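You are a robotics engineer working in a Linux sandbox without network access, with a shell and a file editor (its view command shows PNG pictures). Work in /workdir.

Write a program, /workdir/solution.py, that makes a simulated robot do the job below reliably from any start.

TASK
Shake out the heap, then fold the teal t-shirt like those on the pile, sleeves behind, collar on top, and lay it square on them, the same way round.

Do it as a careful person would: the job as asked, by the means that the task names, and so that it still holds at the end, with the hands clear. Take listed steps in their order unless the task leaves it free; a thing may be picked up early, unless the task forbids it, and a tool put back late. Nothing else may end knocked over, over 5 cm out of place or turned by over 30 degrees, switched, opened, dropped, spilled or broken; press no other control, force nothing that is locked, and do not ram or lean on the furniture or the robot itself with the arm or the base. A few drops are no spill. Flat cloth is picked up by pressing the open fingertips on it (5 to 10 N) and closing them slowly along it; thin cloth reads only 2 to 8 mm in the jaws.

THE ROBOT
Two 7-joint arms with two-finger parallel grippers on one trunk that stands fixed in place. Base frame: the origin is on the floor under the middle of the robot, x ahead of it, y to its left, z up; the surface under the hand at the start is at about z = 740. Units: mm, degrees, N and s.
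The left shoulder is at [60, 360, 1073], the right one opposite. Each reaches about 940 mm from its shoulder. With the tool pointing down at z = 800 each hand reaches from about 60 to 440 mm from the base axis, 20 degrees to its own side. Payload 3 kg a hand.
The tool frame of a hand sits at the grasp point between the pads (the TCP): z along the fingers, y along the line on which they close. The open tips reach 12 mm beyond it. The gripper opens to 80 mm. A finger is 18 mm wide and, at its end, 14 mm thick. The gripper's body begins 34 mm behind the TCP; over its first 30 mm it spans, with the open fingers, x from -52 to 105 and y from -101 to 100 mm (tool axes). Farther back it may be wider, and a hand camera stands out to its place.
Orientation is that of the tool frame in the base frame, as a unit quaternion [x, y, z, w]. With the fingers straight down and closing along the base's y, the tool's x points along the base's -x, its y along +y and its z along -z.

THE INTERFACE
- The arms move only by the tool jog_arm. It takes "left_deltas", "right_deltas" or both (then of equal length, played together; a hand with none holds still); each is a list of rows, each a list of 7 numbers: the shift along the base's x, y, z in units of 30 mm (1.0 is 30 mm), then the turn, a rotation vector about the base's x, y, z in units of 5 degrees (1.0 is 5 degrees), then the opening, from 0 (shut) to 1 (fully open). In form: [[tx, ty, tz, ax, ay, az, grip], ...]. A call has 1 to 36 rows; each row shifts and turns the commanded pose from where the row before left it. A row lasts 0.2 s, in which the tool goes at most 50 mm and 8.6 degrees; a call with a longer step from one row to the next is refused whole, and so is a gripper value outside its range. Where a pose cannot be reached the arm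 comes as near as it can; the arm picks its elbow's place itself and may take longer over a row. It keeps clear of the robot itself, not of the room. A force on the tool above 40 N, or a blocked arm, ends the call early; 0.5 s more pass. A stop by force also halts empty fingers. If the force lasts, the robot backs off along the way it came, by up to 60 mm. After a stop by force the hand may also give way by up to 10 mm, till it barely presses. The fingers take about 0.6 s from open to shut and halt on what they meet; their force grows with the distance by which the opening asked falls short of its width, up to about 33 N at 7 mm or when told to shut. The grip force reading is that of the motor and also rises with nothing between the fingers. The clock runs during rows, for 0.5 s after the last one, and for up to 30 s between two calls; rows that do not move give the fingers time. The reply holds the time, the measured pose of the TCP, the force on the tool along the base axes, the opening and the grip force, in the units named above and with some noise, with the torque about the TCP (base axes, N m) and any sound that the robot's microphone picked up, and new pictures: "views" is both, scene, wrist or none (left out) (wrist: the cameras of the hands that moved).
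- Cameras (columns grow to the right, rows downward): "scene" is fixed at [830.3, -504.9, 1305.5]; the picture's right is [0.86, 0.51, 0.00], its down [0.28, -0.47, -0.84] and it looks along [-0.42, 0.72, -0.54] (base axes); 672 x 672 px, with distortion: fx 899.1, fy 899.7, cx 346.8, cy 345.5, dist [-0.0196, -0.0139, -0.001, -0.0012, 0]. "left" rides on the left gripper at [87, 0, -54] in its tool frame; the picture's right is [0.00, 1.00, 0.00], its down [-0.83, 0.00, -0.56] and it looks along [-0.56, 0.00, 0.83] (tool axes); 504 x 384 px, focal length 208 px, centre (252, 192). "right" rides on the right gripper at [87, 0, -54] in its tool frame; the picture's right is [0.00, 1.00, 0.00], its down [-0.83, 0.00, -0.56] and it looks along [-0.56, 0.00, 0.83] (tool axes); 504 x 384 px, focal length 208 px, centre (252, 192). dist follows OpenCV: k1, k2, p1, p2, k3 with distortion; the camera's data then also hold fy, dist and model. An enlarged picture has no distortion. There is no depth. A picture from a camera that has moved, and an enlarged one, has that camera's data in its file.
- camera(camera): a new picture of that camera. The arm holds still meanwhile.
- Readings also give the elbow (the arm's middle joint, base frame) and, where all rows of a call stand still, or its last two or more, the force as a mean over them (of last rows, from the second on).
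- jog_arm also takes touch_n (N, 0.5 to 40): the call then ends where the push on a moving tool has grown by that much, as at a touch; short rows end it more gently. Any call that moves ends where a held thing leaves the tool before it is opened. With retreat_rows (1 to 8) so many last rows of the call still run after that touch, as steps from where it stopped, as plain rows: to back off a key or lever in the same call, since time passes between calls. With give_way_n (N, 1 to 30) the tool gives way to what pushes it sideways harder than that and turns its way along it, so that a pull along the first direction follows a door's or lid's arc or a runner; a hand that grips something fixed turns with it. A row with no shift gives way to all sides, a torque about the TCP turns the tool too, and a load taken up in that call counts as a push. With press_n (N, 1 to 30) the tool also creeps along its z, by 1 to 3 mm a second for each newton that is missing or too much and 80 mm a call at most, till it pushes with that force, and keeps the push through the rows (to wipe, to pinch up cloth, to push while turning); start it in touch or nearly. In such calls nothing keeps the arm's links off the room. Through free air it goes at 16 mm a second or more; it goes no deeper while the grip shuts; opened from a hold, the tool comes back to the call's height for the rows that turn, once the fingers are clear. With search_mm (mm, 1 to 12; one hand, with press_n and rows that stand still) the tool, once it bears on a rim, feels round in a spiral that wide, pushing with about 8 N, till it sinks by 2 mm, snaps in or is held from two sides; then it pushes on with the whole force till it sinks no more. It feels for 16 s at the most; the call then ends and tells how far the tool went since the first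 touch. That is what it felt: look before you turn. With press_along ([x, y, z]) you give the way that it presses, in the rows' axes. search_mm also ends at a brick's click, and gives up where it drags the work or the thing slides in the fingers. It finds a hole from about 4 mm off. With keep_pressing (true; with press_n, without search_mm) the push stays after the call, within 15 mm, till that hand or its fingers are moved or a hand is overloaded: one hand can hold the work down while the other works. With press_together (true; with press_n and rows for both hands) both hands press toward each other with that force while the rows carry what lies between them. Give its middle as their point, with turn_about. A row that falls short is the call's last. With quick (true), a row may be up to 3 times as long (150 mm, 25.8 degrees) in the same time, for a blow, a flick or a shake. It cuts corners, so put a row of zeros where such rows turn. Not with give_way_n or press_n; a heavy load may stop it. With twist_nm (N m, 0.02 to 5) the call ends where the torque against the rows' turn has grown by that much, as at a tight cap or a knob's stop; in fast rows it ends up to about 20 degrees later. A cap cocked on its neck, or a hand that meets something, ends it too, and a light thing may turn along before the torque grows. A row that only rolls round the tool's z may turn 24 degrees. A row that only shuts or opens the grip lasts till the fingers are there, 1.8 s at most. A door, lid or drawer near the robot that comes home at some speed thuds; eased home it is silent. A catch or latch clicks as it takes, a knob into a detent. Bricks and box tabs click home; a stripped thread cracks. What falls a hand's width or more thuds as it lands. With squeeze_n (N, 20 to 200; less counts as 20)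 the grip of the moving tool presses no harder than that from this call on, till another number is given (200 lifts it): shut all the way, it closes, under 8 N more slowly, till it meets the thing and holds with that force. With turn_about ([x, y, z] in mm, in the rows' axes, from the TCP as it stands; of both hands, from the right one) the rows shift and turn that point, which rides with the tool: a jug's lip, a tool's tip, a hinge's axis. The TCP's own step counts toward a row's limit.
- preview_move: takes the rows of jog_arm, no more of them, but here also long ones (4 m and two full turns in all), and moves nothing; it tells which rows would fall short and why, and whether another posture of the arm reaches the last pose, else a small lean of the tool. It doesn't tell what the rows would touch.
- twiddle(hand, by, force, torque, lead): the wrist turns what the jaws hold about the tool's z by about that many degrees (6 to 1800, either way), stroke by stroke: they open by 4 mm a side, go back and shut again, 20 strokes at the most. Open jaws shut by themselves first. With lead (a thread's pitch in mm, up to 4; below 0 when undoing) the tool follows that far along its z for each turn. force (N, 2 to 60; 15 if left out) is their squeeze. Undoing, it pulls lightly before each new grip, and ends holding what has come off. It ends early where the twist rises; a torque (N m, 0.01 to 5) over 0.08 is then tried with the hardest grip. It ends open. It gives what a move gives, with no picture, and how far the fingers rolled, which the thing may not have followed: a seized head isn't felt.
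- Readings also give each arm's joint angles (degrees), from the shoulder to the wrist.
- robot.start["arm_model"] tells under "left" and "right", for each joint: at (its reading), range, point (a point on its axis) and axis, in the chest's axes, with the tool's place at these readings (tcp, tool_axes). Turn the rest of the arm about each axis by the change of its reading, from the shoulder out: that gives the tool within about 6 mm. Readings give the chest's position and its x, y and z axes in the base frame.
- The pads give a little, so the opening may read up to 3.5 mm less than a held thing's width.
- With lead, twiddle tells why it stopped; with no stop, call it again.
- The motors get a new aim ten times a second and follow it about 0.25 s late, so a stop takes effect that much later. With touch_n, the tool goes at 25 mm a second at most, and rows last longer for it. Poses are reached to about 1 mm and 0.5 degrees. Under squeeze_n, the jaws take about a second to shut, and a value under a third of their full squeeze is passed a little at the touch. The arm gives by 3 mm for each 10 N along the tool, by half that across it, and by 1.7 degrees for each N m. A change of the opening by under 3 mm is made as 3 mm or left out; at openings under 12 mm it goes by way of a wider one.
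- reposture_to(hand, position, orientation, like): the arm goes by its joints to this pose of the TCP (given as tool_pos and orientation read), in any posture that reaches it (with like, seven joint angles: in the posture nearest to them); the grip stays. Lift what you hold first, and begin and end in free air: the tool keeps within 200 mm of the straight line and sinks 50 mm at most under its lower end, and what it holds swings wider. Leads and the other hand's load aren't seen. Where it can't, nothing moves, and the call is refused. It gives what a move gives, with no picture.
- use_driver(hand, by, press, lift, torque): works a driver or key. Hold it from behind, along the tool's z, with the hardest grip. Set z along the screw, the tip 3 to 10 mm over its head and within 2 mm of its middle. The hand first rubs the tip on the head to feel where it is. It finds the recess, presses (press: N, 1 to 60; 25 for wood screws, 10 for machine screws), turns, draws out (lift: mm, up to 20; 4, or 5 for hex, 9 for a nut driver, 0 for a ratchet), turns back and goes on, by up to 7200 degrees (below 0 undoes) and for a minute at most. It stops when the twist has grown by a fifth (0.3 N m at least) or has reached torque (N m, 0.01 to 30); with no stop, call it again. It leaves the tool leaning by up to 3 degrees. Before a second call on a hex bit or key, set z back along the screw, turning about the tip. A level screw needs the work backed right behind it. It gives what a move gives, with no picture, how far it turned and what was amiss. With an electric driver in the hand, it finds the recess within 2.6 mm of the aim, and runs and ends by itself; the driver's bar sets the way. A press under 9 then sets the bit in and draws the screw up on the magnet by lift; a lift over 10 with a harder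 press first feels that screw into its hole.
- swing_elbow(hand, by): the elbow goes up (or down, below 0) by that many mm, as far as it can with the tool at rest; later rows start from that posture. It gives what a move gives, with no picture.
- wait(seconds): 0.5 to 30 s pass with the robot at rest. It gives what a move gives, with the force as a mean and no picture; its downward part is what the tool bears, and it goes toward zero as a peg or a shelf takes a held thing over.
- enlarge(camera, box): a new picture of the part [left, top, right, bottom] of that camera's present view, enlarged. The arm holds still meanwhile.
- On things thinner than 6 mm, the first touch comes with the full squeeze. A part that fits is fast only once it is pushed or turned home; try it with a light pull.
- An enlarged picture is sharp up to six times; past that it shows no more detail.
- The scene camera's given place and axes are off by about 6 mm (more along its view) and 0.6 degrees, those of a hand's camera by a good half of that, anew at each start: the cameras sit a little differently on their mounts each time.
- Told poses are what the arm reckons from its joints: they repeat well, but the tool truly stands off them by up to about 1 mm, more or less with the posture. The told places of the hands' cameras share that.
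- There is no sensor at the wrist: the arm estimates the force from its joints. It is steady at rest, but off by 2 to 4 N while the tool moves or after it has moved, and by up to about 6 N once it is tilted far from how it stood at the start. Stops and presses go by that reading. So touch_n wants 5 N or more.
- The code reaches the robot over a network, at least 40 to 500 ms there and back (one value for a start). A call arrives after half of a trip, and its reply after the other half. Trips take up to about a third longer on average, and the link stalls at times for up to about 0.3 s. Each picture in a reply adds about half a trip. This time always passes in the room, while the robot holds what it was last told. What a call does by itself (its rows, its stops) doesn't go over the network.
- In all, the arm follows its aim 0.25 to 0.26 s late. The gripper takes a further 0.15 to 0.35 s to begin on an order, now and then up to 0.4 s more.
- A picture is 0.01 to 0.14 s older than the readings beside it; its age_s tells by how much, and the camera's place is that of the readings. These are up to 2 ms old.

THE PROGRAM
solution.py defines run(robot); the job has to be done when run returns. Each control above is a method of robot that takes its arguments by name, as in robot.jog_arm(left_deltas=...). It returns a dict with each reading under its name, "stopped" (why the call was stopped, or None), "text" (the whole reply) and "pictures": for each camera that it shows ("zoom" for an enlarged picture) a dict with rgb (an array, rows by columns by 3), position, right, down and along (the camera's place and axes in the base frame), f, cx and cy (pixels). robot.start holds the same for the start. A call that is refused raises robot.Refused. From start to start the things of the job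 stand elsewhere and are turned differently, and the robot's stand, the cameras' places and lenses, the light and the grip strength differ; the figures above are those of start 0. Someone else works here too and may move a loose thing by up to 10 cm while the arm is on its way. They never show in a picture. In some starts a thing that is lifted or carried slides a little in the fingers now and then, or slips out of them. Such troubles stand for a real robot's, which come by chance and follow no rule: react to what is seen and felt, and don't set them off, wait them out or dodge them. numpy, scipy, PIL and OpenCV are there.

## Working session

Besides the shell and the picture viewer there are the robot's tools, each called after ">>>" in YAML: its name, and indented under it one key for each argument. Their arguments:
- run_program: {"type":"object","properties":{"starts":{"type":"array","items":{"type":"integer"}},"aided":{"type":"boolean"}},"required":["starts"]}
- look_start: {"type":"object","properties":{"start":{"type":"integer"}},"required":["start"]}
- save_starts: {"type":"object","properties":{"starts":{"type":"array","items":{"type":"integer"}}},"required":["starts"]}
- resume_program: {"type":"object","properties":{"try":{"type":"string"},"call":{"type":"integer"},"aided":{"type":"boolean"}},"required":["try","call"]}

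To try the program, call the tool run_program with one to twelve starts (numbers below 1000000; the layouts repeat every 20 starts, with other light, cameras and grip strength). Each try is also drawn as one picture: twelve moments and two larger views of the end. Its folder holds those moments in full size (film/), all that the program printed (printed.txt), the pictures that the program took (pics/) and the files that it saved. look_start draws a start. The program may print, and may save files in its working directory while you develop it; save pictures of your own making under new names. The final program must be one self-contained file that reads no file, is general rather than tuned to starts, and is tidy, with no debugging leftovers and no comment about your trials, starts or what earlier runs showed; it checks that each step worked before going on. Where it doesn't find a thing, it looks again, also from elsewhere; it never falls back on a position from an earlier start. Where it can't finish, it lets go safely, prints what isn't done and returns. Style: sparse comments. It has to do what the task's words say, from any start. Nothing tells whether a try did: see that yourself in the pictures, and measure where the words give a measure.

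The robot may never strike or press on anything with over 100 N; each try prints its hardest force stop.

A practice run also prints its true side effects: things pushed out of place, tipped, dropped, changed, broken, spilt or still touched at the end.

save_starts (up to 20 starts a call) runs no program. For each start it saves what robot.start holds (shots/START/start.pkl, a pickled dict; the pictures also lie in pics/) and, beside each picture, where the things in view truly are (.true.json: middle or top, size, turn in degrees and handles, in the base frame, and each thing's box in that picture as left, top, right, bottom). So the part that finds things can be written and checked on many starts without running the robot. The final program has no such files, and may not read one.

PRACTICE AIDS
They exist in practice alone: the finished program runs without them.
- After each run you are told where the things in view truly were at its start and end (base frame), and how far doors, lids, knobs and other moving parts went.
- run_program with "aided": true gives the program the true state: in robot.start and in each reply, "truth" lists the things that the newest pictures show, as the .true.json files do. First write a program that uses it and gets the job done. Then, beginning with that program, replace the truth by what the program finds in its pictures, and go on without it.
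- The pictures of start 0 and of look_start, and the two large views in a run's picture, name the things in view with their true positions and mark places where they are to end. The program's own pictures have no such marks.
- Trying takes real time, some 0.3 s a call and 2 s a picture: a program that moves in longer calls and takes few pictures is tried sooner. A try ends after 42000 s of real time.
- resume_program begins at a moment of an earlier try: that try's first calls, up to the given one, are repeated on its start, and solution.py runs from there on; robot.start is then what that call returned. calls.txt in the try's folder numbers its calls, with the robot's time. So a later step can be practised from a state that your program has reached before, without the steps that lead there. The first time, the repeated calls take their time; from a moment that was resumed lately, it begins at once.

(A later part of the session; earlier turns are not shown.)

>>> run_program:
  starts: [0,1,2,3,4,5,6,7,8,9,10,11]
  aided: true

```text
start 0: the program ran to its end; ended at 119 s after 47 calls; force stops 0; side effects: none; picture: runs/013_start0/film.png
truly, at the start (base frame, mm): teal t-shirt middle [487.0, -159.0, 772.0], its own corners (two of the hem, then the upper outer ends) [[566.0, -155.0, 741.0], [494.0, -163.0, 741.0], [438.0, -61.0, 741.0], [542.0, -236.0, 741.0]], the middle of its top edge [403.0, -137.0, 745.0], 20% lying open
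truly, at the end (base frame, mm): teal t-shirt middle [527.0, -99.0, 744.0], its own corners (two of the hem, then the upper outer ends) [[309.0, -254.0, 758.0], [318.0, 48.0, 753.0], [653.0, 59.0, 757.0], [656.0, -256.0, 759.0]], the middle of its top edge [728.0, -101.0, 744.0], 93% lying open
 w39.9 |r 426 -250 1010.0 F 0 -1 1 w2.3
[press] t=27 (19) |l 486 -20 758.0 F -1 0 7 w39.9 |r 426 -250 1010.0 F 0 -1 1 w2.3
[close] t=35 (137) |l 485 -21 757.6 F -0 -3 9 w4.9 |r 426 -250 1010.0 F 0 -1 1 w2.3
[stretch] t=38 (37) |l 559 97 1098.8 F -1 -3 0 w4.9 |r 560 -316 1100.0 F -2 1 -1 w2.3
[shake] t=39 (27) |l 560 98 1098.8 F 1 -3 0 w4.9 |r 560 -317 1100.3 F 0 1 1 w2.3
[lay] t=45 (82) |l 384 98 897.8 F -0 -3 -2 w79.4 |r 384 -317 899.5 F 1 -0 2 w80.2
[over] t=48 (5) |l 420 299 1049.7 F -1 -3 -1 w79.4 |r 560 -100 1136.8 F 1 2 2 w80.2
    top1 [[563, -93, 756], [381, 125, 740], [605, 18, 741], [371, -322, 758], [577, -223, 743]]
[] t=52 (2) |l 601 15 950.7 F 0 -0 -1 w39.5 |r 379 -310 950.6 F -1 0 1 w40.3
[above] t=54 (21) |l 600 14 759.4 F 1 0 1 w39.5 |r 380 -311 760.8 F -1 2 2 w40.3
[press] t=56 (19) |l 600 14 755.6 F -1 -1 3 w39.5 |r 380 -311 757.9 F -2 -1 3 w40.3
[close] t=64 (176) |l 601 13 755.2 F -3 -2 8 w4.9 |r 380 -310 756.6 F -1 3 8 w5.3
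    T (567 -95 756) (383 121 741) (603 12 747) (372 -307 755) (571 -222 749) 0.57 767.0 {}
[lift] t=67 (81) |l 520 101 1218.2 F 0 -2 -1 w4.6 |r 520 -292 1220.0 F -2 1 1 w4.9
[shake] t=68 (20) |l 521 103 1219.1 F 1 -1 -1 w4.6 |r 522 -292 1219.7 F -1 1 -1 w4.6
[lay] t=74 (88) |l 334 101 761.8 F -1 -0 1 w4.6 |r 335 -292 762.7 F -1 -1 3 w4.6
[release] t=77 (41) |l 380 102 898.5 F -1 -0 -1 w80.2 |r 380 -292 899.7 F -1 1 2 w80.2
[over] t=79 (2) |l 419 300 1049.1 F -1 -1 -1 w80.2 |r 559 -100 1136.9 F 1 -0 2 w80.2
    top2 [[618, -272, 742], [615, 42, 741], [313, 96, 748], [317, -311, 755], [444, -106, 746]]
[] t=84 (3) |l 614 38 949.0 F -0 -1 -1 w39.9 |r 614 -254 950.8 F -1 1 2 w39.9
[above] t=86 (7) |l 614 39 759.8 F -0 -1 2 w39.9 |r 615 -254 761.1 F -1 1 2 w39.9
[press] t=87 (18) |l 614 39 755.4 F 0 -1 6 w39.9 |r 615 -254 756.7 F -1 2 4 w39.9
[close] t=99 (156) |l 616 38 755.2 F -3 -2 10 w4.2 |r 615 -253 754.5 F -2 1 6 w2.7
    T (616 -269 743) (621 38 741) (339 105 748) (338 -322 754) (455 -108 746) 0.68 773.0 {}
[lift] t=103 (63) |l 520 51 1307.4 F 1 -2 -2 w3.4 |r 519 -241 1309.7 F -2 3 2 w2.7
[shake] t=105 (21) |l 521 51 1306.8 F -1 -1 1 w3.4 |r 521 -241 1308.3 F -2 1 2 w2.7
[lay] t=112 (56) |l 336 51 760.2 F -0 -1 3 w2.3 |r 335 -241 762.0 F -0 0 1 w2.3
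[release] t=115 (16) |l 381 51 896.8 F -1 -1 0 w79.8 |r 379 -242 899.4 F -2 -1 1 w80.2
[over] t=118 (2) |l 420 300 1047.2 F -1 -1 -1 w79.8 |r 559 -100 1136.2 F 1 1 4 w80.2
    top3 [[309, -254, 758], [318, 48, 753], [653, 59, 757], [656, -256, 759], [728, -101, 744]]

start 1: the program crashed; ended at 92 s after 43 calls; force stops 7, the hardest at 595 N; side effects: tee is still touched; picture: runs/013_start1/film.png
truly, at the start (base frame, mm): teal t-shirt middle [487.0, -159.0, 772.0], its own corners (two of the hem, then the upper outer ends) [[566.0, -154.0, 741.0], [494.0, -163.0, 741.0], [438.0, -61.0, 741.0], [542.0, -236.0, 741.0]], the middle of its top edge [403.0, -137.0, 745.0], 20% lying open
truly, at the end (base frame, mm): teal t-shirt middle [706.0, 24.0, 851.0], its own corners (two of the hem, then the upper outer ends) [[685.0, 140.0, 676.0], [746.0, -25.0, 775.0], [660.0, 2.0, 951.0], [749.0, 69.0, 746.0]], the middle of its top edge [753.0, -77.0, 875.0], 17% lying open
 (the readings are from after the stop) (hand on the other arm); the commanded pose is now the measured one stops so far: 5, the hardest at 54 N stopped in row 4 (right hand): the force on the tool passed its limit at 45 N (the readings are from after the stop) (hand on the other arm); the commanded pose is now the measured one
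[shake] t=89 (22) |l 656 141 712.4 F -1 2 3 w0.0 |r 666 24 753.9 F -2 -2 5 w0.0 STOPPED stopped in row 2 (right hand): the force on the tool passed its limit at 595 N (the readings are from after the stop); the commanded pose is now the measured one stops so far: 6, the hardest at 595 N stopped in row 2 (right hand): the force on the tool passed its limit at 595 N (the readings are from after the stop); the commanded pose is now the measured one
[lay] t=92 (46) |l 733 15 1036.3 F -0 -2 1 w0.0 |r 742 -98 1076.3 F -1 1 1 w0.0 STOPPED stopped in row 10 (right hand): the force on the tool passed its limit at 42 N (the readings are from after the stop) (hand on the other arm); the commanded pose is now the measured one stops so far: 7, the hardest at 595 N stopped in row 10 (right hand): the force on the tool passed its limit at 42 N (the readings are from after the stop) (hand on the other arm); the commanded pose is now the measured one
Traceback (most recent call last):
  File "solution.py", line 77, in run
    hold_lay(b, pl, pr, Rl, Rr, 420, START % 4 >= 2)
    ~~~~~~~~^^^^^^^^^^^^^^^^^^^^^^^^^^^^^^^^^^^^^^^^
  File "solution.py", line 57, in hold_lay
    b.path([both(335, 763, 15, .4, n=1), both(305, 765, 15, .4, step=20), both(380, 900, 10, 1)], tag='release')
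    ~~~~~~^^^^^^^^^^^^^^^^^^^^^^^^^^^^^^^^^^^^^^^^^^^^^^^^^^^^^^^^^^^^^^^^^^^^^^^^^^^^^^^^^^^^^^^^^^^^^^^^^^^^^^
  File "/workdir/lib.py", line 53, in path
    r = s.last = s.r.jog_arm(**{h + '_deltas': rows[h][i:i + 36] for h in rows}, views=views if i + 36 >= total else 'none', **kw)
                 ~~~~~~~~~~~^^^^^^^^^^^^^^^^^^^^^^^^^^^^^^^^^^^^^^^^^^^^^^^^^^^^^^^^^^^^^^^^^^^^^^^^^^^^^^^^^^^^^^^^^^^^^^^^^^^^^^
Refused: row 1 steps farther than a row can; nothing moved

start 2: the program crashed; ended at 52 s after 21 calls; force stops 1, the hardest at 99 N; side effects: tee on the floor; picture: runs/013_start2/film.png
truly, at the start (base frame, mm): teal t-shirt middle [493.0, -141.0, 772.0], its own corners (two of the hem, then the upper outer ends) [[414.0, -145.0, 741.0], [486.0, -137.0, 741.0], [542.0, -239.0, 741.0], [438.0, -64.0, 741.0]], the middle of its top edge [577.0, -163.0, 745.0], 20% lying open; folded orange t-shirt middle [464.0, -533.0, 779.0], turned -104.0 degrees; folded yellow t-shirt middle [471.0, -528.0, 758.0], turned -107.0 degrees; foam whipper leaflet middle [994.0, 430.0, 1193.0], turned -90.0 degrees; beige laundry board middle [470.0, -530.0, 744.0], turned -106.0 degrees
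truly, at the end (base frame, mm): teal t-shirt middle [332.0, 199.0, 26.0], its own corners (two of the hem, then the upper outer ends) [[253.0, 291.0, 2.0], [246.0, 144.0, 2.0], [283.0, 197.0, 1.0], [464.0, 230.0, 14.0]], the middle of its top edge [397.0, 205.0, 3.0], 22% lying open
ake] t=23 (30) |l 451 291 948.1 F -0 0 0 w80.0 |r 450 -30 1185.1 F 1 0 -2 w0.0 STOPPED stopped in row 4 (right hand): the held thing left the tool; the commanded pose is now the measured one stopped in row 4 (right hand): the held thing left the tool; the commanded pose is now the measured one
    T (482 34 751) (395 -81 741) (434 -22 741) (487 91 745) (514 -35 744) 0.19 835.0 {}
hang 629.9531069991218 [489.44131275 -30.         660.046893  ]
[tiplay] t=28 (19) |l 492 26 988.0 F -1 0 -0 w40.0 |r 410 -249 1200.7 F -0 -1 2 w0.0
    T (482 34 751) (395 -81 741) (434 -22 741) (487 91 745) (514 -35 744) 0.19 835.0 {}
[above] t=30 (13) |l 484 96 760.2 F 0 -1 0 w40.0 |r 411 -250 1200.5 F -0 0 -0 w0.0
[press] t=31 (25) |l 485 96 754.8 F -1 -1 3 w40.0 |r 411 -249 1200.5 F -0 0 -0 w0.0
[close] t=39 (142) |l 484 94 754.5 F -2 -1 11 w4.2 |r 410 -249 1200.5 F -0 0 -0 w0.0
[stretch] t=41 (53) |l 560 193 1099.2 F 0 -0 -0 w2.6 |r 560 -412 1100.2 F -0 -1 -1 w0.0
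[shake] t=44 (31) |l 560 193 1099.4 F 1 -1 -1 w2.6 |r 560 -412 1098.9 F -1 0 1 w0.0
[lay] t=48 (52) |l 385 194 779.0 F -1 -1 -2 w48.3 |r 387 -413 779.8 F -2 -2 0 w32.0 STOPPED stopped in row 19 (right hand): the force on the tool passed its limit at 99 N (the readings are from after the stop); the commanded pose is now the measured one stops so far: 1, the hardest at 99 N stopped in row 19 (right hand): the force on the tool passed its limit at 99 N (the readings are from after the stop); the commanded pose is now the measured one
[over] t=52 (32) |l 420 300 1050.3 F 0 -2 -1 w80.0 |r 560 -100 1137.2 F 2 0 1 w80.0 stops so far: 1, the hardest at 99 N
Traceback (most recent call last):
  File "solution.py", line 62, in run
    im = overview(b); T = truth(b)[:, :2]
  File "/workdir/lib.py", line 168, in overview
    im = survey(b, 'right', name, r['pictures']['right'])
  File "/workdir/lib.py", line 128, in survey
    u0, u1, v0, v1 = u.min() - 8, u.max() + 8, v.min() - 8, v.max() + 8
                     ~~~~~^^
ValueError: zero-size array to reduction operation minimum which has no identity

start 3: the program ran to its end; ended at 127 s after 47 calls; force stops 0; side effects: none; picture: runs/013_start3/film.png
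truly, at the start (base frame, mm): teal t-shirt middle [493.0, -141.0, 772.0], its own corners (two of the hem, then the upper outer ends) [[414.0, -145.0, 741.0], [486.0, -137.0, 741.0], [542.0, -239.0, 741.0], [438.0, -64.0, 741.0]], the middle of its top edge [577.0, -163.0, 745.0], 20% lying open; folded orange t-shirt middle [427.0, -494.0, 779.0], turned -93.0 degrees; folded yellow t-shirt middle [433.0, -488.0, 758.0], turned -95.0 degrees; beige laundry board middle [432.0, -490.0, 744.0], turned -94.0 degrees
truly, at the end (base frame, mm): teal t-shirt middle [528.0, -91.0, 745.0], its own corners (two of the hem, then the upper outer ends) [[740.0, -249.0, 743.0], [754.0, 42.0, 748.0], [435.0, 83.0, 741.0], [436.0, -261.0, 742.0]], the middle of its top edge [329.0, -82.0, 742.0], 91% lying open
 w3.6
[press] t=34 (18) |l 455 -32 756.2 F -1 1 7 w39.6 |r 444 -249 1066.8 F 0 -2 0 w3.6
[close] t=41 (155) |l 455 -33 756.1 F -1 -2 10 w6.0 |r 444 -249 1066.8 F 0 -2 0 w3.6
[stretch] t=44 (49) |l 560 127 1096.9 F -0 -4 -2 w4.2 |r 561 -346 1098.4 F -1 1 -1 w4.2
[shake] t=46 (22) |l 560 127 1096.7 F -0 -4 -2 w4.2 |r 562 -346 1097.2 F 1 3 -0 w3.6
[lay] t=52 (82) |l 384 128 896.1 F -1 -1 -2 w80.0 |r 385 -347 897.9 F 0 -0 -1 w79.6
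[over] t=55 (5) |l 420 300 1046.7 F -2 -0 -2 w80.0 |r 560 -101 1134.2 F 0 -0 2 w79.6
    top1 [[642, -254, 742], [628, 62, 753], [377, 122, 744], [384, -323, 749], [454, -104, 747]]
[] t=59 (3) |l 372 112 946.4 F 0 -1 -3 w40.0 |r 383 -317 947.9 F 1 1 -1 w39.6
[above] t=61 (10) |l 372 112 757.5 F -2 -0 0 w40.0 |r 383 -317 759.1 F -2 1 3 w39.6
[press] t=62 (25) |l 372 112 756.3 F -1 0 6 w39.8 |r 383 -316 757.7 F 0 -3 5 w39.4
[close] t=70 (209) |l 373 108 755.8 F -0 -4 12 w6.4 |r 383 -316 757.1 F 0 1 11 w6.2
    T (642 -256 742) (628 60 753) (377 109 741) (373 -316 746) (451 -103 748) 0.68 761.0 {}
[lift] t=74 (57) |l 519 118 1218.4 F -2 -2 -2 w4.2 |r 520 -309 1218.6 F -1 3 -2 w3.2
[shake] t=75 (23) |l 522 118 1217.6 F -0 -4 -2 w4.2 |r 522 -309 1217.7 F 0 2 -2 w3.2
[lay] t=81 (89) |l 334 117 760.6 F 0 -1 -0 w4.2 |r 335 -309 761.2 F 1 1 1 w3.2
[release] t=89 (109) |l 379 116 897.2 F -1 0 -1 w80.0 |r 380 -309 898.3 F 0 -0 0 w80.0
[over] t=92 (3) |l 418 299 1048.1 F -4 -2 -4 w80.0 |r 559 -100 1134.8 F -0 -2 1 w80.0
    top2 [[607, -242, 742], [591, 74, 753], [312, 124, 740], [301, -314, 753], [404, -92, 748]]
[] t=96 (3) |l 579 63 947.9 F -1 -3 -1 w40.0 |r 595 -230 949.0 F -0 -1 -0 w40.0
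[above] t=98 (17) |l 580 62 757.2 F -0 -1 -1 w40.0 |r 594 -232 758.8 F -0 -1 -0 w40.0
[press] t=100 (19) |l 580 62 754.0 F -2 -0 8 w40.0 |r 596 -231 754.6 F -3 -1 6 w40.0
[close] t=108 (100) |l 580 61 754.2 F -3 -4 12 w4.8 |r 596 -230 754.4 F -5 3 11 w4.0
    T (597 -230 745) (584 58 745) (329 124 739) (316 -312 753) (417 -91 746) 0.69 767.0 {}
[lift] t=111 (30) |l 518 52 1306.5 F -1 -4 -3 w4.4 |r 519 -243 1308.4 F -1 1 -1 w2.4
[shake] t=113 (13) |l 518 53 1307.5 F -1 -3 -2 w4.4 |r 519 -243 1308.6 F 0 1 1 w2.4
[lay] t=119 (44) |l 723 52 759.4 F -2 -1 -2 w4.4 |r 724 -242 761.4 F -3 0 -2 w2.4
[release] t=122 (13) |l 698 53 895.6 F -1 -1 -1 w79.6 |r 700 -243 897.0 F -1 -1 -0 w80.0
[over] t=126 (2) |l 417 301 1046.4 F -2 -2 -2 w79.6 |r 559 -101 1134.3 F 0 2 -0 w80.0
    top3 [[740, -249, 743], [754, 42, 748], [435, 83, 741], [436, -261, 742], [329, -82, 742]]

start 4: the program ran to its end; ended at 123 s after 47 calls; force stops 1, the hardest at 56 N; side effects: none; picture: runs/013_start4/film.png
truly, at the start (base frame, mm): teal t-shirt middle [487.0, -159.0, 772.0], its own corners (two of the hem, then the upper outer ends) [[566.0, -154.0, 741.0], [494.0, -163.0, 741.0], [438.0, -61.0, 741.0], [542.0, -236.0, 741.0]], the middle of its top edge [403.0, -137.0, 745.0], 20% lying open; folded orange t-shirt middle [446.0, -605.0, 779.0], turned -105.0 degrees; folded yellow t-shirt middle [453.0, -601.0, 758.0], turned -108.0 degrees
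truly, at the end (base frame, mm): teal t-shirt middle [523.0, -74.0, 745.0], its own corners (two of the hem, then the upper outer ends) [[308.0, -222.0, 753.0], [294.0, 78.0, 758.0], [644.0, 67.0, 741.0], [657.0, -239.0, 762.0]], the middle of its top edge [726.0, -68.0, 744.0], 91% lying open
-187, 750], [431, 64, 752], [381, 57, 741], [408, -411, 744], [507, -171, 742]]
[] t=64 (3) |l 382 46 948.6 F 0 -1 -3 w39.9 |r 402 -399 950.2 F 0 -3 2 w40.3
[above] t=67 (19) |l 381 45 759.4 F 0 -1 -1 w39.9 |r 401 -400 760.4 F 2 1 1 w40.3
[press] t=68 (21) |l 382 45 756.1 F -1 -0 6 w39.6 |r 401 -400 757.0 F 2 -3 3 w40.3
[close] t=72 (80) |l 382 44 755.9 F 1 -2 14 w3.0 |r 402 -400 755.2 F 0 -1 6 w3.6
    T (558 -188 751) (429 66 762) (379 44 747) (408 -400 745) (492 -170 742) 0.49 768.0 {}
[lift] t=75 (65) |l 519 128 1217.1 F 1 -2 -2 w3.0 |r 520 -318 1220.3 F 1 -1 0 w3.6
[shake] t=77 (25) |l 520 127 1217.3 F -1 -1 -1 w3.0 |r 521 -319 1219.1 F 2 -1 -2 w3.6
[lay] t=83 (110) |l 334 128 761.0 F 0 -2 2 w3.0 |r 334 -318 762.6 F 2 -2 2 w3.6
[release] t=87 (72) |l 379 128 896.7 F -2 -1 -1 w79.9 |r 381 -319 898.8 F 0 -3 3 w79.9
[over] t=89 (2) |l 418 300 1047.1 F 0 -1 -3 w79.9 |r 560 -101 1135.6 F 1 -4 1 w79.9
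    top2 [[520, -114, 742], [343, 141, 721], [299, 127, 750], [333, -326, 745], [431, -90, 742]]
[] t=96 (3) |l 384 108 947.8 F -1 -2 -1 w39.9 |r 510 -104 948.5 F 1 -2 4 w39.9
[above] t=98 (13) |l 384 108 757.7 F 1 -0 -2 w39.9 |r 509 -104 759.3 F -1 -3 2 w39.9
[press] t=100 (15) |l 384 108 754.9 F -2 1 4 w40.3 |r 509 -103 756.1 F 0 -2 4 w39.9
[close] t=102 (28) |l 386 106 755.9 F -1 -2 -0 w2.0 |r 510 -104 755.1 F 1 -2 4 w2.6 STOPPED stopped in row 5 (left hand): the force on the tool passed its limit at 56 N (the readings are from after the stop); the commanded pose is now the measured one stops so far: 1, the hardest at 56 N stopped in row 5 (left hand): the force on the tool passed its limit at 56 N (the readings are from after the stop); the commanded pose is now the measured one
    T (515 -112 741) (371 146 725) (319 137 749) (343 -324 746) (439 -87 742) 0.4 769.0 {}
[lift] t=106 (30) |l 519 26 1308.5 F -1 -1 -2 w2.0 |r 521 -216 1308.3 F -1 -2 0 w2.3 stops so far: 1, the hardest at 56 N
[shake] t=108 (11) |l 519 26 1308.5 F 0 -2 -1 w2.0 |r 520 -217 1309.3 F 1 -3 2 w2.3 stops so far: 1, the hardest at 56 N
[lay] t=114 (41) |l 334 26 761.1 F 2 -1 -2 w2.0 |r 335 -217 761.5 F 2 -1 4 w2.3 stops so far: 1, the hardest at 56 N
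[release] t=118 (16) |l 380 26 898.0 F 1 -3 -1 w79.5 |r 380 -218 898.7 F -0 -2 2 w79.9 stops so far: 1, the hardest at 56 N
[over] t=122 (2) |l 418 298 1048.0 F -3 0 -4 w79.5 |r 559 -101 1134.8 F 2 -2 2 w79.9 stops so far: 1, the hardest at 56 N
    top3 [[308, -222, 753], [294, 78, 758], [644, 67, 741], [657, -239, 762], [726, -68, 744]]

start 5: the program ran to its end; ended at 125 s after 47 calls; force stops 2, the hardest at 424 N; side effects: none; picture: runs/013_start5/film.png
truly, at the start (base frame, mm): teal t-shirt middle [493.0, -141.0, 772.0], its own corners (two of the hem, then the upper outer ends) [[414.0, -145.0, 741.0], [486.0, -137.0, 741.0], [542.0, -239.0, 741.0], [438.0, -64.0, 741.0]], the middle of its top edge [577.0, -163.0, 745.0], 20% lying open; folded orange t-shirt middle [468.0, -445.0, 779.0], turned -95.0 degrees; folded yellow t-shirt middle [474.0, -440.0, 758.0], turned -97.0 degrees; beige laundry board middle [473.0, -441.0, 744.0], turned -96.0 degrees
truly, at the end (base frame, mm): teal t-shirt middle [466.0, -127.0, 745.0], its own corners (two of the hem, then the upper outer ends) [[630.0, 86.0, 744.0], [717.0, -211.0, 742.0], [477.0, -240.0, 755.0], [346.0, 52.0, 747.0]], the middle of its top edge [324.0, -203.0, 759.0], 84% lying open
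d one stops so far: 2, the hardest at 424 N stopped in row 5 (right hand): the force on the tool passed its limit at 424 N (the readings are from after the stop); the commanded pose is now the measured one
[press] t=59 (13) |l 649 22 793.9 F 0 -1 2 w40.0 |r 426 -334 798.0 F 0 0 3 w39.5 stops so far: 2, the hardest at 424 N
[close] t=64 (18) |l 646 21 789.8 F 1 -1 2 w0.0 |r 424 -336 794.6 F 0 -1 6 w0.0 stops so far: 2, the hardest at 424 N
    T (381 147 729) (515 -69 742) (432 -343 760) (662 27 747) (595 -222 742) 0.67 779.0 {}
[lift] t=68 (10) |l 519 115 1219.5 F -1 0 0 w0.0 |r 519 -307 1218.9 F 2 -0 0 w0.0 stops so far: 2, the hardest at 424 N
[shake] t=71 (2) |l 519 115 1219.3 F 0 -1 2 w0.0 |r 520 -307 1218.3 F -1 0 3 w0.0 stops so far: 2, the hardest at 424 N
[lay] t=77 (6) |l 334 114 762.0 F 1 0 2 w0.0 |r 335 -307 762.1 F 0 -0 1 w0.0 stops so far: 2, the hardest at 424 N
[release] t=80 (2) |l 379 115 899.5 F -1 -1 0 w80.0 |r 380 -307 899.9 F -0 -1 1 w79.4 stops so far: 2, the hardest at 424 N
[over] t=83 (2) |l 418 300 1049.6 F -1 -2 1 w80.0 |r 559 -100 1135.7 F -0 -1 2 w79.4 stops so far: 2, the hardest at 424 N
    top2 [[381, 147, 729], [515, -69, 742], [432, -343, 760], [662, 27, 747], [595, -222, 742]]
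[] t=87 (2) |l 642 30 949.9 F -1 1 1 w40.0 |r 563 -257 950.1 F 1 0 1 w39.5 stops so far: 2, the hardest at 424 N
[above] t=89 (5) |l 643 30 759.5 F -1 -1 1 w40.0 |r 563 -258 760.3 F 0 -1 1 w39.5 stops so far: 2, the hardest at 424 N
[press] t=90 (20) |l 643 30 754.6 F -1 -0 4 w40.0 |r 564 -257 754.8 F -0 -2 4 w39.5 stops so far: 2, the hardest at 424 N
[close] t=98 (162) |l 644 30 754.1 F -3 -1 8 w4.6 |r 565 -255 754.5 F 1 1 11 w2.3 stops so far: 2, the hardest at 424 N
    T (387 145 738) (525 -70 742) (435 -343 760) (653 19 741) (600 -225 742) 0.65 773.0 {}
[lift] t=103 (68) |l 520 54 1309.6 F -0 -1 0 w4.4 |r 520 -245 1308.3 F 0 -1 2 w2.3 stops so far: 2, the hardest at 424 N
[shake] t=106 (31) |l 520 54 1309.6 F -0 -2 1 w4.4 |r 520 -244 1308.1 F 0 -1 2 w2.3 stops so far: 2, the hardest at 424 N
[lay] t=112 (99) |l 335 54 762.1 F 1 -0 1 w4.3 |r 335 -244 761.5 F 1 -1 2 w2.3 stops so far: 2, the hardest at 424 N
[release] t=120 (104) |l 378 54 899.2 F -0 0 1 w80.0 |r 380 -244 898.4 F 0 1 0 w80.0 stops so far: 2, the hardest at 424 N
[over] t=123 (3) |l 420 300 1050.1 F -1 -0 1 w80.0 |r 559 -101 1135.2 F 0 -2 1 w80.0 stops so far: 2, the hardest at 424 N
    top3 [[630, 86, 744], [717, -211, 742], [477, -240, 755], [346, 52, 747], [324, -203, 759]]

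start 6: the program ran to its end; ended at 118 s after 47 calls; force stops 0; side effects: none; picture: runs/013_start6/film.png
truly, at the start (base frame, mm): teal t-shirt middle [493.0, -141.0, 772.0], its own corners (two of the hem, then the upper outer ends) [[414.0, -145.0, 741.0], [486.0, -137.0, 741.0], [542.0, -239.0, 741.0], [438.0, -64.0, 741.0]], the middle of its top edge [577.0, -163.0, 745.0], 20% lying open
truly, at the end (base frame, mm): teal t-shirt middle [523.0, -95.0, 744.0], its own corners (two of the hem, then the upper outer ends) [[750.0, 68.0, 743.0], [751.0, -248.0, 751.0], [438.0, -278.0, 748.0], [396.0, 69.0, 741.0]], the middle of its top edge [324.0, -99.0, 742.0], 94% lying open
 1 w40.0 |r 393 -250 1058.2 F 0 0 0 w2.3
[press] t=28 (19) |l 397 -10 757.4 F -1 0 4 w40.0 |r 392 -250 1058.1 F 1 0 0 w2.3
[close] t=36 (126) |l 398 -12 756.8 F -1 -0 11 w4.2 |r 392 -250 1058.1 F 1 0 0 w2.3
[stretch] t=39 (52) |l 560 122 1098.1 F -2 -0 -0 w4.2 |r 559 -342 1098.7 F 0 0 -1 w2.3
[shake] t=41 (38) |l 559 122 1097.4 F -1 -0 -1 w4.2 |r 560 -343 1097.0 F 1 1 0 w2.3
[lay] t=47 (78) |l 385 121 897.3 F -1 -1 0 w80.1 |r 385 -343 897.9 F 1 0 0 w80.1
[over] t=50 (3) |l 420 299 1048.6 F -1 1 -0 w80.1 |r 560 -101 1134.8 F 0 -0 -0 w80.1
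    top1 [[375, 137, 751], [515, -65, 741], [371, -347, 750], [659, 16, 741], [583, -232, 742]]
[] t=54 (2) |l 643 12 949.9 F -1 0 -1 w39.5 |r 368 -334 948.6 F 1 0 -2 w39.8
[above] t=57 (17) |l 643 11 758.1 F -2 -0 -1 w39.5 |r 368 -336 759.3 F -0 0 0 w39.8
[press] t=58 (15) |l 644 11 755.5 F -1 -0 5 w39.5 |r 368 -336 755.9 F 2 -0 4 w39.8
[close] t=66 (132) |l 644 10 755.3 F -2 -2 11 w5.7 |r 370 -336 755.8 F 1 0 6 w6.2
    T (379 138 754) (516 -64 741) (376 -340 755) (655 4 742) (574 -225 742) 0.7 772.0 {}
[lift] t=69 (71) |l 520 128 1215.4 F -1 -1 -1 w3.4 |r 520 -316 1218.5 F 1 0 -0 w5.7
[shake] t=70 (23) |l 521 128 1215.7 F 0 0 -2 w3.4 |r 522 -316 1217.9 F 2 1 -3 w5.7
[lay] t=76 (82) |l 334 127 759.6 F -1 -2 3 w3.4 |r 334 -316 761.4 F 1 1 0 w5.7
[release] t=78 (34) |l 380 128 896.1 F -1 1 -1 w80.1 |r 380 -316 897.8 F 0 0 -1 w79.8
[over] t=81 (2) |l 419 302 1046.0 F -1 0 1 w80.1 |r 558 -99 1135.0 F 1 0 -0 w79.8
    top2 [[610, 49, 745], [608, -256, 751], [320, -320, 760], [307, 131, 741], [409, -97, 746]]
[] t=84 (3) |l 606 47 946.6 F -1 0 -1 w39.8 |r 600 -239 949.2 F 0 -0 0 w39.8
[above] t=86 (7) |l 607 46 756.1 F -1 -0 1 w39.8 |r 601 -240 758.0 F 1 -0 -0 w39.8
[press] t=87 (19) |l 606 46 753.4 F -1 1 4 w39.8 |r 601 -240 753.9 F 0 -1 7 w40.0
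[close] t=95 (95) |l 607 44 752.7 F -2 -0 13 w2.6 |r 602 -240 754.1 F -0 -1 11 w5.7
    T (616 58 742) (604 -248 751) (341 -325 761) (327 132 741) (420 -99 746) 0.7 767.0 {}
[lift] t=98 (51) |l 520 48 1307.5 F -0 -1 -1 w2.6 |r 520 -238 1305.9 F 3 0 -1 w2.6
[shake] t=100 (31) |l 521 48 1307.1 F -1 -0 1 w2.6 |r 519 -238 1306.1 F 1 -0 -0 w2.6
[lay] t=107 (102) |l 726 48 760.7 F -1 -0 -0 w2.6 |r 724 -238 759.4 F 1 -1 -1 w2.6
[release] t=114 (56) |l 700 48 897.0 F -0 -0 -1 w80.1 |r 698 -238 896.4 F 1 -1 0 w80.1
[over] t=118 (3) |l 420 300 1047.2 F -1 -0 -1 w80.1 |r 559 -100 1131.9 F 1 0 -1 w80.1
    top3 [[750, 68, 743], [751, -248, 751], [438, -278, 748], [396, 69, 741], [324, -99, 742]]

start 7: the program crashed; ended at 47 s after 21 calls; force stops 1, the hardest at 48 N; side effects: tee on the floor; picture: runs/013_start7/film.png
truly, at the start (base frame, mm): teal t-shirt middle [487.0, -159.0, 772.0], its own corners (two of the hem, then the upper outer ends) [[566.0, -155.0, 741.0], [494.0, -163.0, 741.0], [438.0, -61.0, 741.0], [542.0, -236.0, 741.0]], the middle of its top edge [403.0, -137.0, 745.0], 20% lying open; folded orange t-shirt middle [463.0, -486.0, 779.0], turned -113.0 degrees; folded yellow t-shirt middle [471.0, -482.0, 758.0], turned -116.0 degrees; beige laundry board middle [470.0, -484.0, 744.0], turned -114.0 degrees
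truly, at the end (base frame, mm): teal t-shirt middle [405.0, 171.0, 25.0], its own corners (two of the hem, then the upper outer ends) [[354.0, 59.0, 2.0], [436.0, 115.0, 1.0], [515.0, 197.0, 1.0], [410.0, 208.0, 1.0]], the middle of its top edge [498.0, 120.0, 8.0], 20% lying open
91 947.9 F 0 2 1 w79.9 |r 423 -209 765.9 F -0 1 8 w39.8
[close] t=12 (80) |l 450 291 947.9 F 0 2 1 w79.9 |r 422 -209 761.4 F 1 1 4 w0.0
[lift] t=16 (39) |l 450 291 947.9 F 0 1 1 w79.9 |r 449 -30 1288.5 F -1 0 1 w0.0
[shake] t=18 (2) |l 450 291 947.9 F 0 1 -1 w79.9 |r 450 -30 1287.0 F -1 0 1 w0.0
    T (567 -155 741) (493 -161 741) (437 -61 741) (541 -237 741) (401 -131 745) 0.21 814.0 {}
hang 538.1747043003483 [445.42614445 -30.         751.8252957 ]
[tiplay] t=22 (3) |l 492 26 988.1 F 1 1 -1 w40.1 |r 454 -249 1105.2 F -1 2 2 w0.0
    T (567 -155 741) (493 -161 741) (437 -61 741) (541 -237 741) (401 -131 745) 0.21 814.0 {}
[above] t=24 (15) |l 438 -65 761.1 F 2 -0 2 w40.1 |r 454 -249 1105.2 F 0 1 1 w0.0
[press] t=26 (29) |l 438 -65 758.0 F 2 0 3 w40.1 |r 454 -249 1105.2 F 0 1 1 w0.0
[close] t=33 (203) |l 438 -65 757.0 F 4 -2 7 w3.8 |r 454 -249 1105.2 F 0 1 1 w0.0
[stretch] t=37 (65) |l 560 146 1098.5 F 1 -0 -2 w3.6 |r 559 -367 1098.3 F 0 -1 2 w0.0
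[shake] t=39 (41) |l 560 146 1098.3 F -0 -0 -1 w3.6 |r 559 -366 1098.7 F -1 1 1 w0.0
[lay] t=44 (75) |l 407 146 798.8 F 3 0 0 w28.8 |r 406 -366 799.9 F -1 0 0 w10.1 STOPPED stopped in row 19 (right hand): the force on the tool passed its limit at 48 N (the readings are from after the stop); the commanded pose is now the measured one stops so far: 1, the hardest at 48 N stopped in row 19 (right hand): the force on the tool passed its limit at 48 N (the readings are from after the stop); the commanded pose is now the measured one
[over] t=47 (41) |l 420 300 1049.1 F 1 -1 -0 w79.7 |r 561 -100 1136.3 F -1 2 0 w79.9 stops so far: 1, the hardest at 48 N
Traceback (most recent call last):
  File "solution.py", line 62, in run
    im = overview(b); T = truth(b)[:, :2]
  File "/workdir/lib.py", line 168, in overview
    im = survey(b, 'right', name, r['pictures']['right'])
  File "/workdir/lib.py", line 128, in survey
    u0, u1, v0, v1 = u.min() - 8, u.max() + 8, v.min() - 8, v.max() + 8
                     ~~~~~^^
ValueError: zero-size array to reduction operation minimum which has no identity

start 8: the program ran to its end; ended at 113 s after 47 calls; force stops 0; side effects: none; picture: runs/013_start8/film.png
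truly, at the start (base frame, mm): teal t-shirt middle [493.0, -141.0, 772.0], its own corners (two of the hem, then the upper outer ends) [[414.0, -145.0, 741.0], [486.0, -137.0, 741.0], [542.0, -239.0, 741.0], [438.0, -64.0, 741.0]], the middle of its top edge [577.0, -163.0, 745.0], 20% lying open
truly, at the end (base frame, mm): teal t-shirt middle [511.0, -97.0, 744.0], its own corners (two of the hem, then the upper outer ends) [[292.0, -244.0, 763.0], [296.0, 60.0, 756.0], [627.0, 133.0, 737.0], [631.0, -306.0, 761.0]], the middle of its top edge [712.0, -100.0, 743.0], 96% lying open
 1081.3 F -0 0 0 w2.2
[press] t=27 (27) |l 448 -35 757.4 F -2 -1 7 w40.0 |r 452 -249 1081.2 F -0 1 0 w2.2
[close] t=34 (115) |l 448 -37 757.1 F -0 -2 10 w4.8 |r 452 -249 1081.2 F -0 1 0 w2.2
[stretch] t=37 (42) |l 559 134 1098.9 F 0 -3 -1 w4.2 |r 559 -353 1097.7 F -1 4 -1 w2.2
[shake] t=39 (30) |l 560 135 1098.6 F 0 -2 -1 w4.2 |r 560 -352 1098.4 F -1 3 -1 w2.2
[lay] t=46 (91) |l 384 132 897.3 F 0 -1 1 w79.4 |r 384 -354 897.0 F -1 2 1 w80.0
[over] t=48 (2) |l 419 299 1047.4 F -1 -1 -1 w79.4 |r 558 -101 1134.1 F -1 -1 -1 w80.0
    top1 [[635, -277, 742], [640, 48, 748], [384, 121, 745], [380, -330, 745], [453, -106, 746]]
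[] t=52 (2) |l 373 113 947.4 F -1 0 0 w40.0 |r 376 -323 947.2 F 0 1 -2 w40.0
[above] t=53 (10) |l 372 113 758.2 F -1 -0 3 w40.0 |r 377 -323 758.7 F -1 0 1 w40.0
[press] t=54 (20) |l 373 113 757.4 F -2 -0 6 w40.0 |r 377 -323 757.5 F -1 -0 5 w40.0
[close] t=62 (179) |l 374 111 757.0 F -1 -1 13 w3.8 |r 378 -322 757.3 F 0 2 14 w4.2
    T (636 -277 742) (640 47 748) (386 117 741) (381 -323 753) (450 -104 747) 0.71 763.0 {}
[lift] t=65 (65) |l 520 122 1218.8 F -2 -2 -2 w3.5 |r 519 -313 1218.3 F 0 2 -1 w3.8
[shake] t=67 (28) |l 521 122 1218.3 F 1 -1 -2 w3.5 |r 521 -314 1216.8 F 2 1 -2 w3.8
[lay] t=73 (97) |l 335 122 760.9 F -1 -1 1 w3.5 |r 334 -314 761.3 F 0 1 2 w3.8
[release] t=76 (34) |l 380 122 898.5 F 0 -0 -0 w80.0 |r 379 -313 898.0 F -2 -1 -0 w80.0
[over] t=78 (2) |l 420 299 1048.6 F -2 -1 -0 w80.0 |r 558 -100 1135.2 F -0 1 1 w80.0
    top2 [[619, -247, 742], [605, 79, 749], [327, 128, 740], [312, -316, 757], [413, -88, 747]]
[] t=83 (3) |l 594 62 949.5 F -1 -1 0 w39.7 |r 605 -229 948.6 F -0 0 -1 w40.6
[above] t=85 (7) |l 594 62 759.6 F -0 -0 0 w39.7 |r 605 -229 759.2 F -0 0 1 w40.6
[press] t=86 (17) |l 594 62 755.0 F -1 -0 6 w39.7 |r 605 -229 755.1 F -3 -1 8 w40.6
[close] t=94 (127) |l 595 62 755.0 F -2 -0 12 w4.5 |r 606 -229 755.0 F -2 2 11 w4.5
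    T (608 -246 743) (595 74 748) (348 132 740) (332 -317 757) (427 -87 747) 0.68 765.0 {}
[lift] t=98 (64) |l 520 51 1306.3 F -1 0 1 w4.2 |r 519 -242 1306.3 F -2 0 0 w3.8
[shake] t=100 (26) |l 519 51 1305.4 F -0 -1 -0 w4.2 |r 520 -242 1306.7 F -2 1 0 w3.8
[lay] t=106 (86) |l 335 50 758.9 F -2 -0 2 w4.2 |r 335 -242 759.7 F 1 1 2 w3.8
[release] t=109 (17) |l 380 50 895.1 F -1 1 -1 w79.7 |r 380 -242 896.2 F -1 1 -1 w79.7
[over] t=112 (2) |l 419 299 1045.8 F -1 -1 0 w79.7 |r 559 -100 1132.5 F -2 1 -0 w79.7
    top3 [[292, -244, 763], [296, 60, 756], [627, 133, 737], [631, -306, 761], [712, -100, 743]]

start 9: the program ran to its end; ended at 113 s after 47 calls; force stops 1, the hardest at 64 N; side effects: none; picture: runs/013_start9/film.png
truly, at the start (base frame, mm): teal t-shirt middle [493.0, -141.0, 772.0], its own corners (two of the hem, then the upper outer ends) [[414.0, -145.0, 741.0], [486.0, -137.0, 741.0], [542.0, -239.0, 741.0], [438.0, -64.0, 741.0]], the middle of its top edge [577.0, -163.0, 745.0], 20% lying open; folded orange t-shirt middle [467.0, -484.0, 779.0], turned -101.0 degrees; folded yellow t-shirt middle [473.0, -479.0, 758.0], turned -104.0 degrees; beige laundry board middle [473.0, -481.0, 744.0], turned -103.0 degrees
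truly, at the end (base frame, mm): teal t-shirt middle [494.0, -87.0, 744.0], its own corners (two of the hem, then the upper outer ends) [[339.0, -244.0, 754.0], [329.0, 60.0, 759.0], [603.0, 134.0, 723.0], [604.0, -255.0, 776.0]], the middle of its top edge [691.0, -89.0, 743.0], 86% lying open
one stops so far: 1, the hardest at 64 N stopped in row 5 (right hand): the force on the tool passed its limit at 64 N (the readings are from after the stop); the commanded pose is now the measured one
[press] t=53 (35) |l 371 93 757.8 F -1 -1 5 w40.0 |r 382 -307 760.1 F -2 2 6 w40.0 stops so far: 1, the hardest at 64 N
[close] t=61 (210) |l 372 93 757.0 F -2 -3 13 w6.8 |r 384 -308 759.9 F -2 -2 15 w4.0 stops so far: 1, the hardest at 64 N
    T (650 -254 742) (623 63 752) (372 95 740) (386 -307 753) (457 -113 750) 0.68 774.0 {}
[lift] t=65 (92) |l 520 106 1217.5 F 1 -1 -0 w3.6 |r 519 -296 1218.1 F 0 2 -1 w4.0 stops so far: 1, the hardest at 64 N
[shake] t=67 (27) |l 520 106 1218.0 F -1 -2 -1 w3.6 |r 520 -297 1216.8 F -2 3 -2 w4.0 stops so far: 1, the hardest at 64 N
[lay] t=72 (106) |l 334 106 760.8 F 1 -1 -1 w3.6 |r 334 -296 761.3 F 1 1 2 w4.0 stops so far: 1, the hardest at 64 N
[release] t=75 (42) |l 380 106 898.7 F 0 0 -0 w79.6 |r 379 -297 897.8 F -0 2 -2 w79.9 stops so far: 1, the hardest at 64 N
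[over] t=77 (2) |l 419 301 1048.6 F 0 0 -1 w79.6 |r 558 -101 1135.5 F -1 -1 -2 w79.9 stops so far: 1, the hardest at 64 N
    top2 [[588, -264, 743], [581, 62, 750], [304, 110, 741], [309, -293, 755], [400, -106, 746]]
[] t=80 (2) |l 570 52 948.0 F 0 0 -1 w39.6 |r 574 -248 948.6 F 0 0 -1 w40.3 stops so far: 1, the hardest at 64 N
[above] t=82 (5) |l 569 53 758.3 F -0 1 2 w39.6 |r 574 -248 759.1 F 0 2 -1 w40.3 stops so far: 1, the hardest at 64 N
[press] t=83 (21) |l 570 52 754.7 F -2 1 6 w39.6 |r 574 -248 754.3 F -1 0 9 w40.3 stops so far: 1, the hardest at 64 N
[close] t=92 (148) |l 570 50 754.7 F -1 -3 10 w2.9 |r 576 -245 754.3 F -1 2 14 w2.5 stops so far: 1, the hardest at 64 N
    T (575 -247 741) (574 47 753) (322 110 741) (323 -293 755) (414 -106 746) 0.68 772.0 {}
[lift] t=95 (49) |l 520 54 1307.0 F 1 -1 -1 w2.9 |r 520 -243 1306.0 F -1 2 -2 w2.5 stops so far: 1, the hardest at 64 N
[shake] t=97 (14) |l 519 54 1307.3 F 0 -1 -2 w2.9 |r 519 -243 1307.1 F 0 1 -0 w2.2 stops so far: 1, the hardest at 64 N
[lay] t=103 (50) |l 334 54 760.0 F 1 -2 0 w2.5 |r 334 -243 758.9 F 2 0 2 w2.2 stops so far: 1, the hardest at 64 N
[release] t=110 (45) |l 380 55 897.6 F 1 -1 -1 w79.9 |r 380 -243 896.6 F -1 1 -0 w79.6 stops so far: 1, the hardest at 64 N
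[over] t=112 (3) |l 419 300 1046.6 F -1 -0 -1 w79.9 |r 559 -100 1133.3 F -0 -2 -1 w79.6 stops so far: 1, the hardest at 64 N
    top3 [[339, -244, 754], [329, 60, 759], [603, 134, 723], [604, -255, 776], [691, -89, 743]]

start 10: the program ran to its end; ended at 113 s after 47 calls; force stops 1, the hardest at 50 N; side effects: none; picture: runs/013_start10/film.png
truly, at the start (base frame, mm): teal t-shirt middle [493.0, -141.0, 772.0], its own corners (two of the hem, then the upper outer ends) [[414.0, -145.0, 741.0], [486.0, -137.0, 741.0], [542.0, -239.0, 741.0], [438.0, -64.0, 741.0]], the middle of its top edge [577.0, -163.0, 745.0], 20% lying open
truly, at the end (base frame, mm): teal t-shirt middle [522.0, -92.0, 744.0], its own corners (two of the hem, then the upper outer ends) [[754.0, 60.0, 746.0], [741.0, -256.0, 742.0], [419.0, -271.0, 741.0], [432.0, 68.0, 741.0]], the middle of its top edge [323.0, -82.0, 742.0], 94% lying open
 0 2 w40.3
[close] t=60 (95) |l 363 111 755.6 F -0 2 2 w14.7 |r 388 -316 755.3 F -0 1 2 w14.7 STOPPED stopped in row 4 (right hand): the force on the tool passed its limit at 50 N (the readings are from after the stop); the commanded pose is now the measured one stops so far: 1, the hardest at 50 N stopped in row 4 (right hand): the force on the tool passed its limit at 50 N (the readings are from after the stop); the commanded pose is now the measured one
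    T (625 22 742) (581 -293 742) (398 -321 741) (363 115 753) (489 -95 746) 0.65 766.0 {}
[lift] t=63 (36) |l 520 119 1219.5 F -0 1 -1 w0.0 |r 520 -309 1219.5 F -1 -0 0 w0.0 stops so far: 1, the hardest at 50 N
[shake] t=65 (1) |l 520 118 1218.3 F 0 1 0 w0.0 |r 522 -310 1217.5 F 0 1 -2 w0.0 stops so far: 1, the hardest at 50 N
[lay] t=70 (13) |l 334 119 761.9 F 1 1 0 w0.0 |r 335 -309 761.8 F 2 -2 -1 w0.0 stops so far: 1, the hardest at 50 N
[release] t=74 (26) |l 380 119 898.2 F 0 3 0 w80.0 |r 380 -309 898.9 F 1 0 1 w80.0 stops so far: 1, the hardest at 50 N
[over] t=76 (2) |l 418 300 1049.0 F -0 0 -1 w80.0 |r 559 -100 1135.1 F 0 -1 -2 w80.0 stops so far: 1, the hardest at 50 N
    top2 [[625, 22, 742], [581, -293, 742], [393, -331, 745], [369, 133, 746], [489, -95, 746]]
[] t=82 (4) |l 613 9 949.5 F -0 0 0 w40.5 |r 576 -272 949.9 F 0 1 -1 w39.9 stops so far: 1, the hardest at 50 N
[above] t=84 (6) |l 613 9 759.2 F 0 -0 1 w40.5 |r 576 -271 759.2 F -1 -0 1 w39.9 stops so far: 1, the hardest at 50 N
[press] t=85 (17) |l 614 9 754.6 F -0 1 5 w40.5 |r 576 -271 755.8 F 0 -0 1 w39.9 stops so far: 1, the hardest at 50 N
[close] t=93 (123) |l 615 9 754.4 F -1 -1 10 w4.0 |r 577 -271 754.9 F 0 -0 8 w3.8 stops so far: 1, the hardest at 50 N
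    T (618 21 745) (576 -287 742) (409 -333 746) (392 133 745) (506 -97 746) 0.63 767.0 {}
[lift] t=97 (57) |l 520 47 1307.1 F -0 1 -0 w3.6 |r 519 -237 1309.1 F -1 1 0 w3.4 stops so far: 1, the hardest at 50 N
[shake] t=100 (33) |l 520 46 1307.0 F 0 -2 -1 w2.7 |r 519 -236 1308.7 F 1 2 0 w3.4 stops so far: 1, the hardest at 50 N
[lay] t=106 (94) |l 725 46 759.9 F -1 0 0 w2.5 |r 724 -237 761.9 F -2 1 -0 w3.4 stops so far: 1, the hardest at 50 N
[release] t=108 (33) |l 699 46 897.4 F -0 -1 -0 w80.0 |r 699 -237 898.8 F 0 -3 -0 w80.0 stops so far: 1, the hardest at 50 N
[over] t=112 (3) |l 420 299 1046.9 F 1 0 0 w80.0 |r 559 -100 1134.9 F 0 -0 -2 w80.0 stops so far: 1, the hardest at 50 N
    top3 [[754, 60, 746], [741, -256, 742], [419, -271, 741], [432, 68, 741], [323, -82, 742]]

start 11: the program crashed; ended at 92 s after 39 calls; force stops 0; side effects: tee is still touched; picture: runs/013_start11/film.png
truly, at the start (base frame, mm): teal t-shirt middle [493.0, -141.0, 772.0], its own corners (two of the hem, then the upper outer ends) [[414.0, -145.0, 741.0], [486.0, -137.0, 741.0], [542.0, -239.0, 741.0], [438.0, -64.0, 741.0]], the middle of its top edge [577.0, -163.0, 745.0], 20% lying open; folded orange t-shirt middle [454.0, -549.0, 779.0], turned -67.0 degrees; folded yellow t-shirt middle [457.0, -541.0, 758.0], turned -70.0 degrees; beige laundry board middle [457.0, -543.0, 744.0], turned -69.0 degrees; foam whipper leaflet middle [994.0, 430.0, 1193.0], turned -90.0 degrees
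truly, at the end (base frame, mm): teal t-shirt middle [429.0, -62.0, 748.0], its own corners (two of the hem, then the upper outer ends) [[448.0, 119.0, 745.0], [577.0, 44.0, 742.0], [546.0, -241.0, 741.0], [300.0, 0.0, 741.0]], the middle of its top edge [327.0, -189.0, 742.0], 66% lying open; folded yellow t-shirt middle [457.0, -541.0, 758.0], turned -70.0 degrees; beige laundry board middle [457.0, -543.0, 744.0], turned -69.0 degrees; folded orange t-shirt middle [454.0, -549.0, 779.0], turned -67.0 degrees; teal shaft bush middle [603.0, -95.0, 372.0], turned -90.0 degrees; green parts board middle [700.0, -270.0, 359.0], turned -90.0 degrees; small glass bowl middle [745.0, -75.0, 399.0], turned -90.0 degrees
 -2 11 1 w3.8
[shake] t=66 (22) |l 560 106 1098.3 F -0 -12 -0 w5.0 |r 560 -328 1096.3 F 0 10 -1 w3.8
[lay] t=73 (80) |l 385 109 897.7 F -0 -1 1 w80.0 |r 384 -331 897.7 F 2 1 0 w80.0
[over] t=75 (2) |l 420 300 1048.6 F -1 0 1 w80.0 |r 558 -100 1134.1 F 0 -0 -1 w80.0
    top2 [[438, 122, 744], [571, 49, 742], [556, -252, 743], [299, 9, 741], [323, -184, 742]]
[] t=79 (3) |l 303 2 948.7 F -1 1 1 w40.0 |r 548 -237 947.7 F 1 0 2 w40.0
[above] t=82 (18) |l 302 1 758.4 F -1 0 3 w40.0 |r 547 -237 758.0 F -0 -1 0 w40.0
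[press] t=83 (21) |l 302 1 757.3 F -1 -1 4 w39.8 |r 548 -236 754.4 F 0 -2 8 w40.1
[close] t=91 (161) |l 303 -0 756.8 F 0 -1 13 w6.2 |r 550 -236 754.5 F -0 1 10 w4.1
    T (448 119 745) (577 44 742) (546 -241 741) (300 0 741) (327 -189 742) 0.66 782.0 {}
Traceback (most recent call last):
  File "solution.py", line 69, in run
    hold_lay(b, q[0], q[1], ori(a), ori(a), 330, False)
    ~~~~~~~~^^^^^^^^^^^^^^^^^^^^^^^^^^^^^^^^^^^^^^^^^^^
  File "solution.py", line 44, in hold_lay
    grab(b, {'left': (pl, Rl), 'right': (pr, Rr)}, opening, views='wrist')
    ~~~~^^^^^^^^^^^^^^^^^^^^^^^^^^^^^^^^^^^^^^^^^^^^^^^^^^^^^^^^^^^^^^^^^^
  File "/workdir/lib.py", line 160, in grab
    return b.path([dict({h: (V(*tg[h][0], z[h]),) for h in tg}, n=1), dict({h: (V(*tg[h][0], z[h] - 1), None, 0.18) for h in tg}, n=3), dict({h: (V(*tg[h][0], z[h] - 1.2), None, 0) for h in tg}, n=1), dict({h: () for h in tg}, n=2)], tag='close', views=views)
           ~~~~~~^^^^^^^^^^^^^^^^^^^^^^^^^^^^^^^^^^^^^^^^^^^^^^^^^^^^^^^^^^^^^^^^^^^^^^^^^^^^^^^^^^^^^^^^^^^^^^^^^^^^^^^^^^^^^^^^^^^^^^^^^^^^^^^^^^^^^^^^^^^^^^^^^^^^^^^^^^^^^^^^^^^^^^^^^^^^^^^^^^^^^^^^^^^^^^^^^^^^^^^^^^^^^^^^^^^^^^^^^^^^^^^^^^^^^^^^^^^^^^^^^^
  File "/workdir/lib.py", line 54, in path
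    s.report(r, tag, t0)
    ~~~~~~~~^^^^^^^^^^^^
  File "/workdir/lib.py", line 27, in report
    if t['name'].startswith('teal') and r.get('pictures'): print('    T', *['(%d %d %d)' % tuple(c) for c in t['own_corners'] + [t['neck']]], t['lies_open'], t['top_z'], {k: t[k] for k in t if k not in ('name','centre','corners','own_corners', 'neck', 'lies_open', 'top_z', 'box')})
                                                                                                             ~^^^^^^^^^^^^^^^
KeyError: 'own_corners'
```

```bash
cd /workdir; python3 tv.py 250,800,-420,200 5 0.62 $(for k in 1 2 3; do for s in 0 3 4 6 8; do echo runs/013_start$s/top$k.png; done; done)
```

```text
(no output)
```

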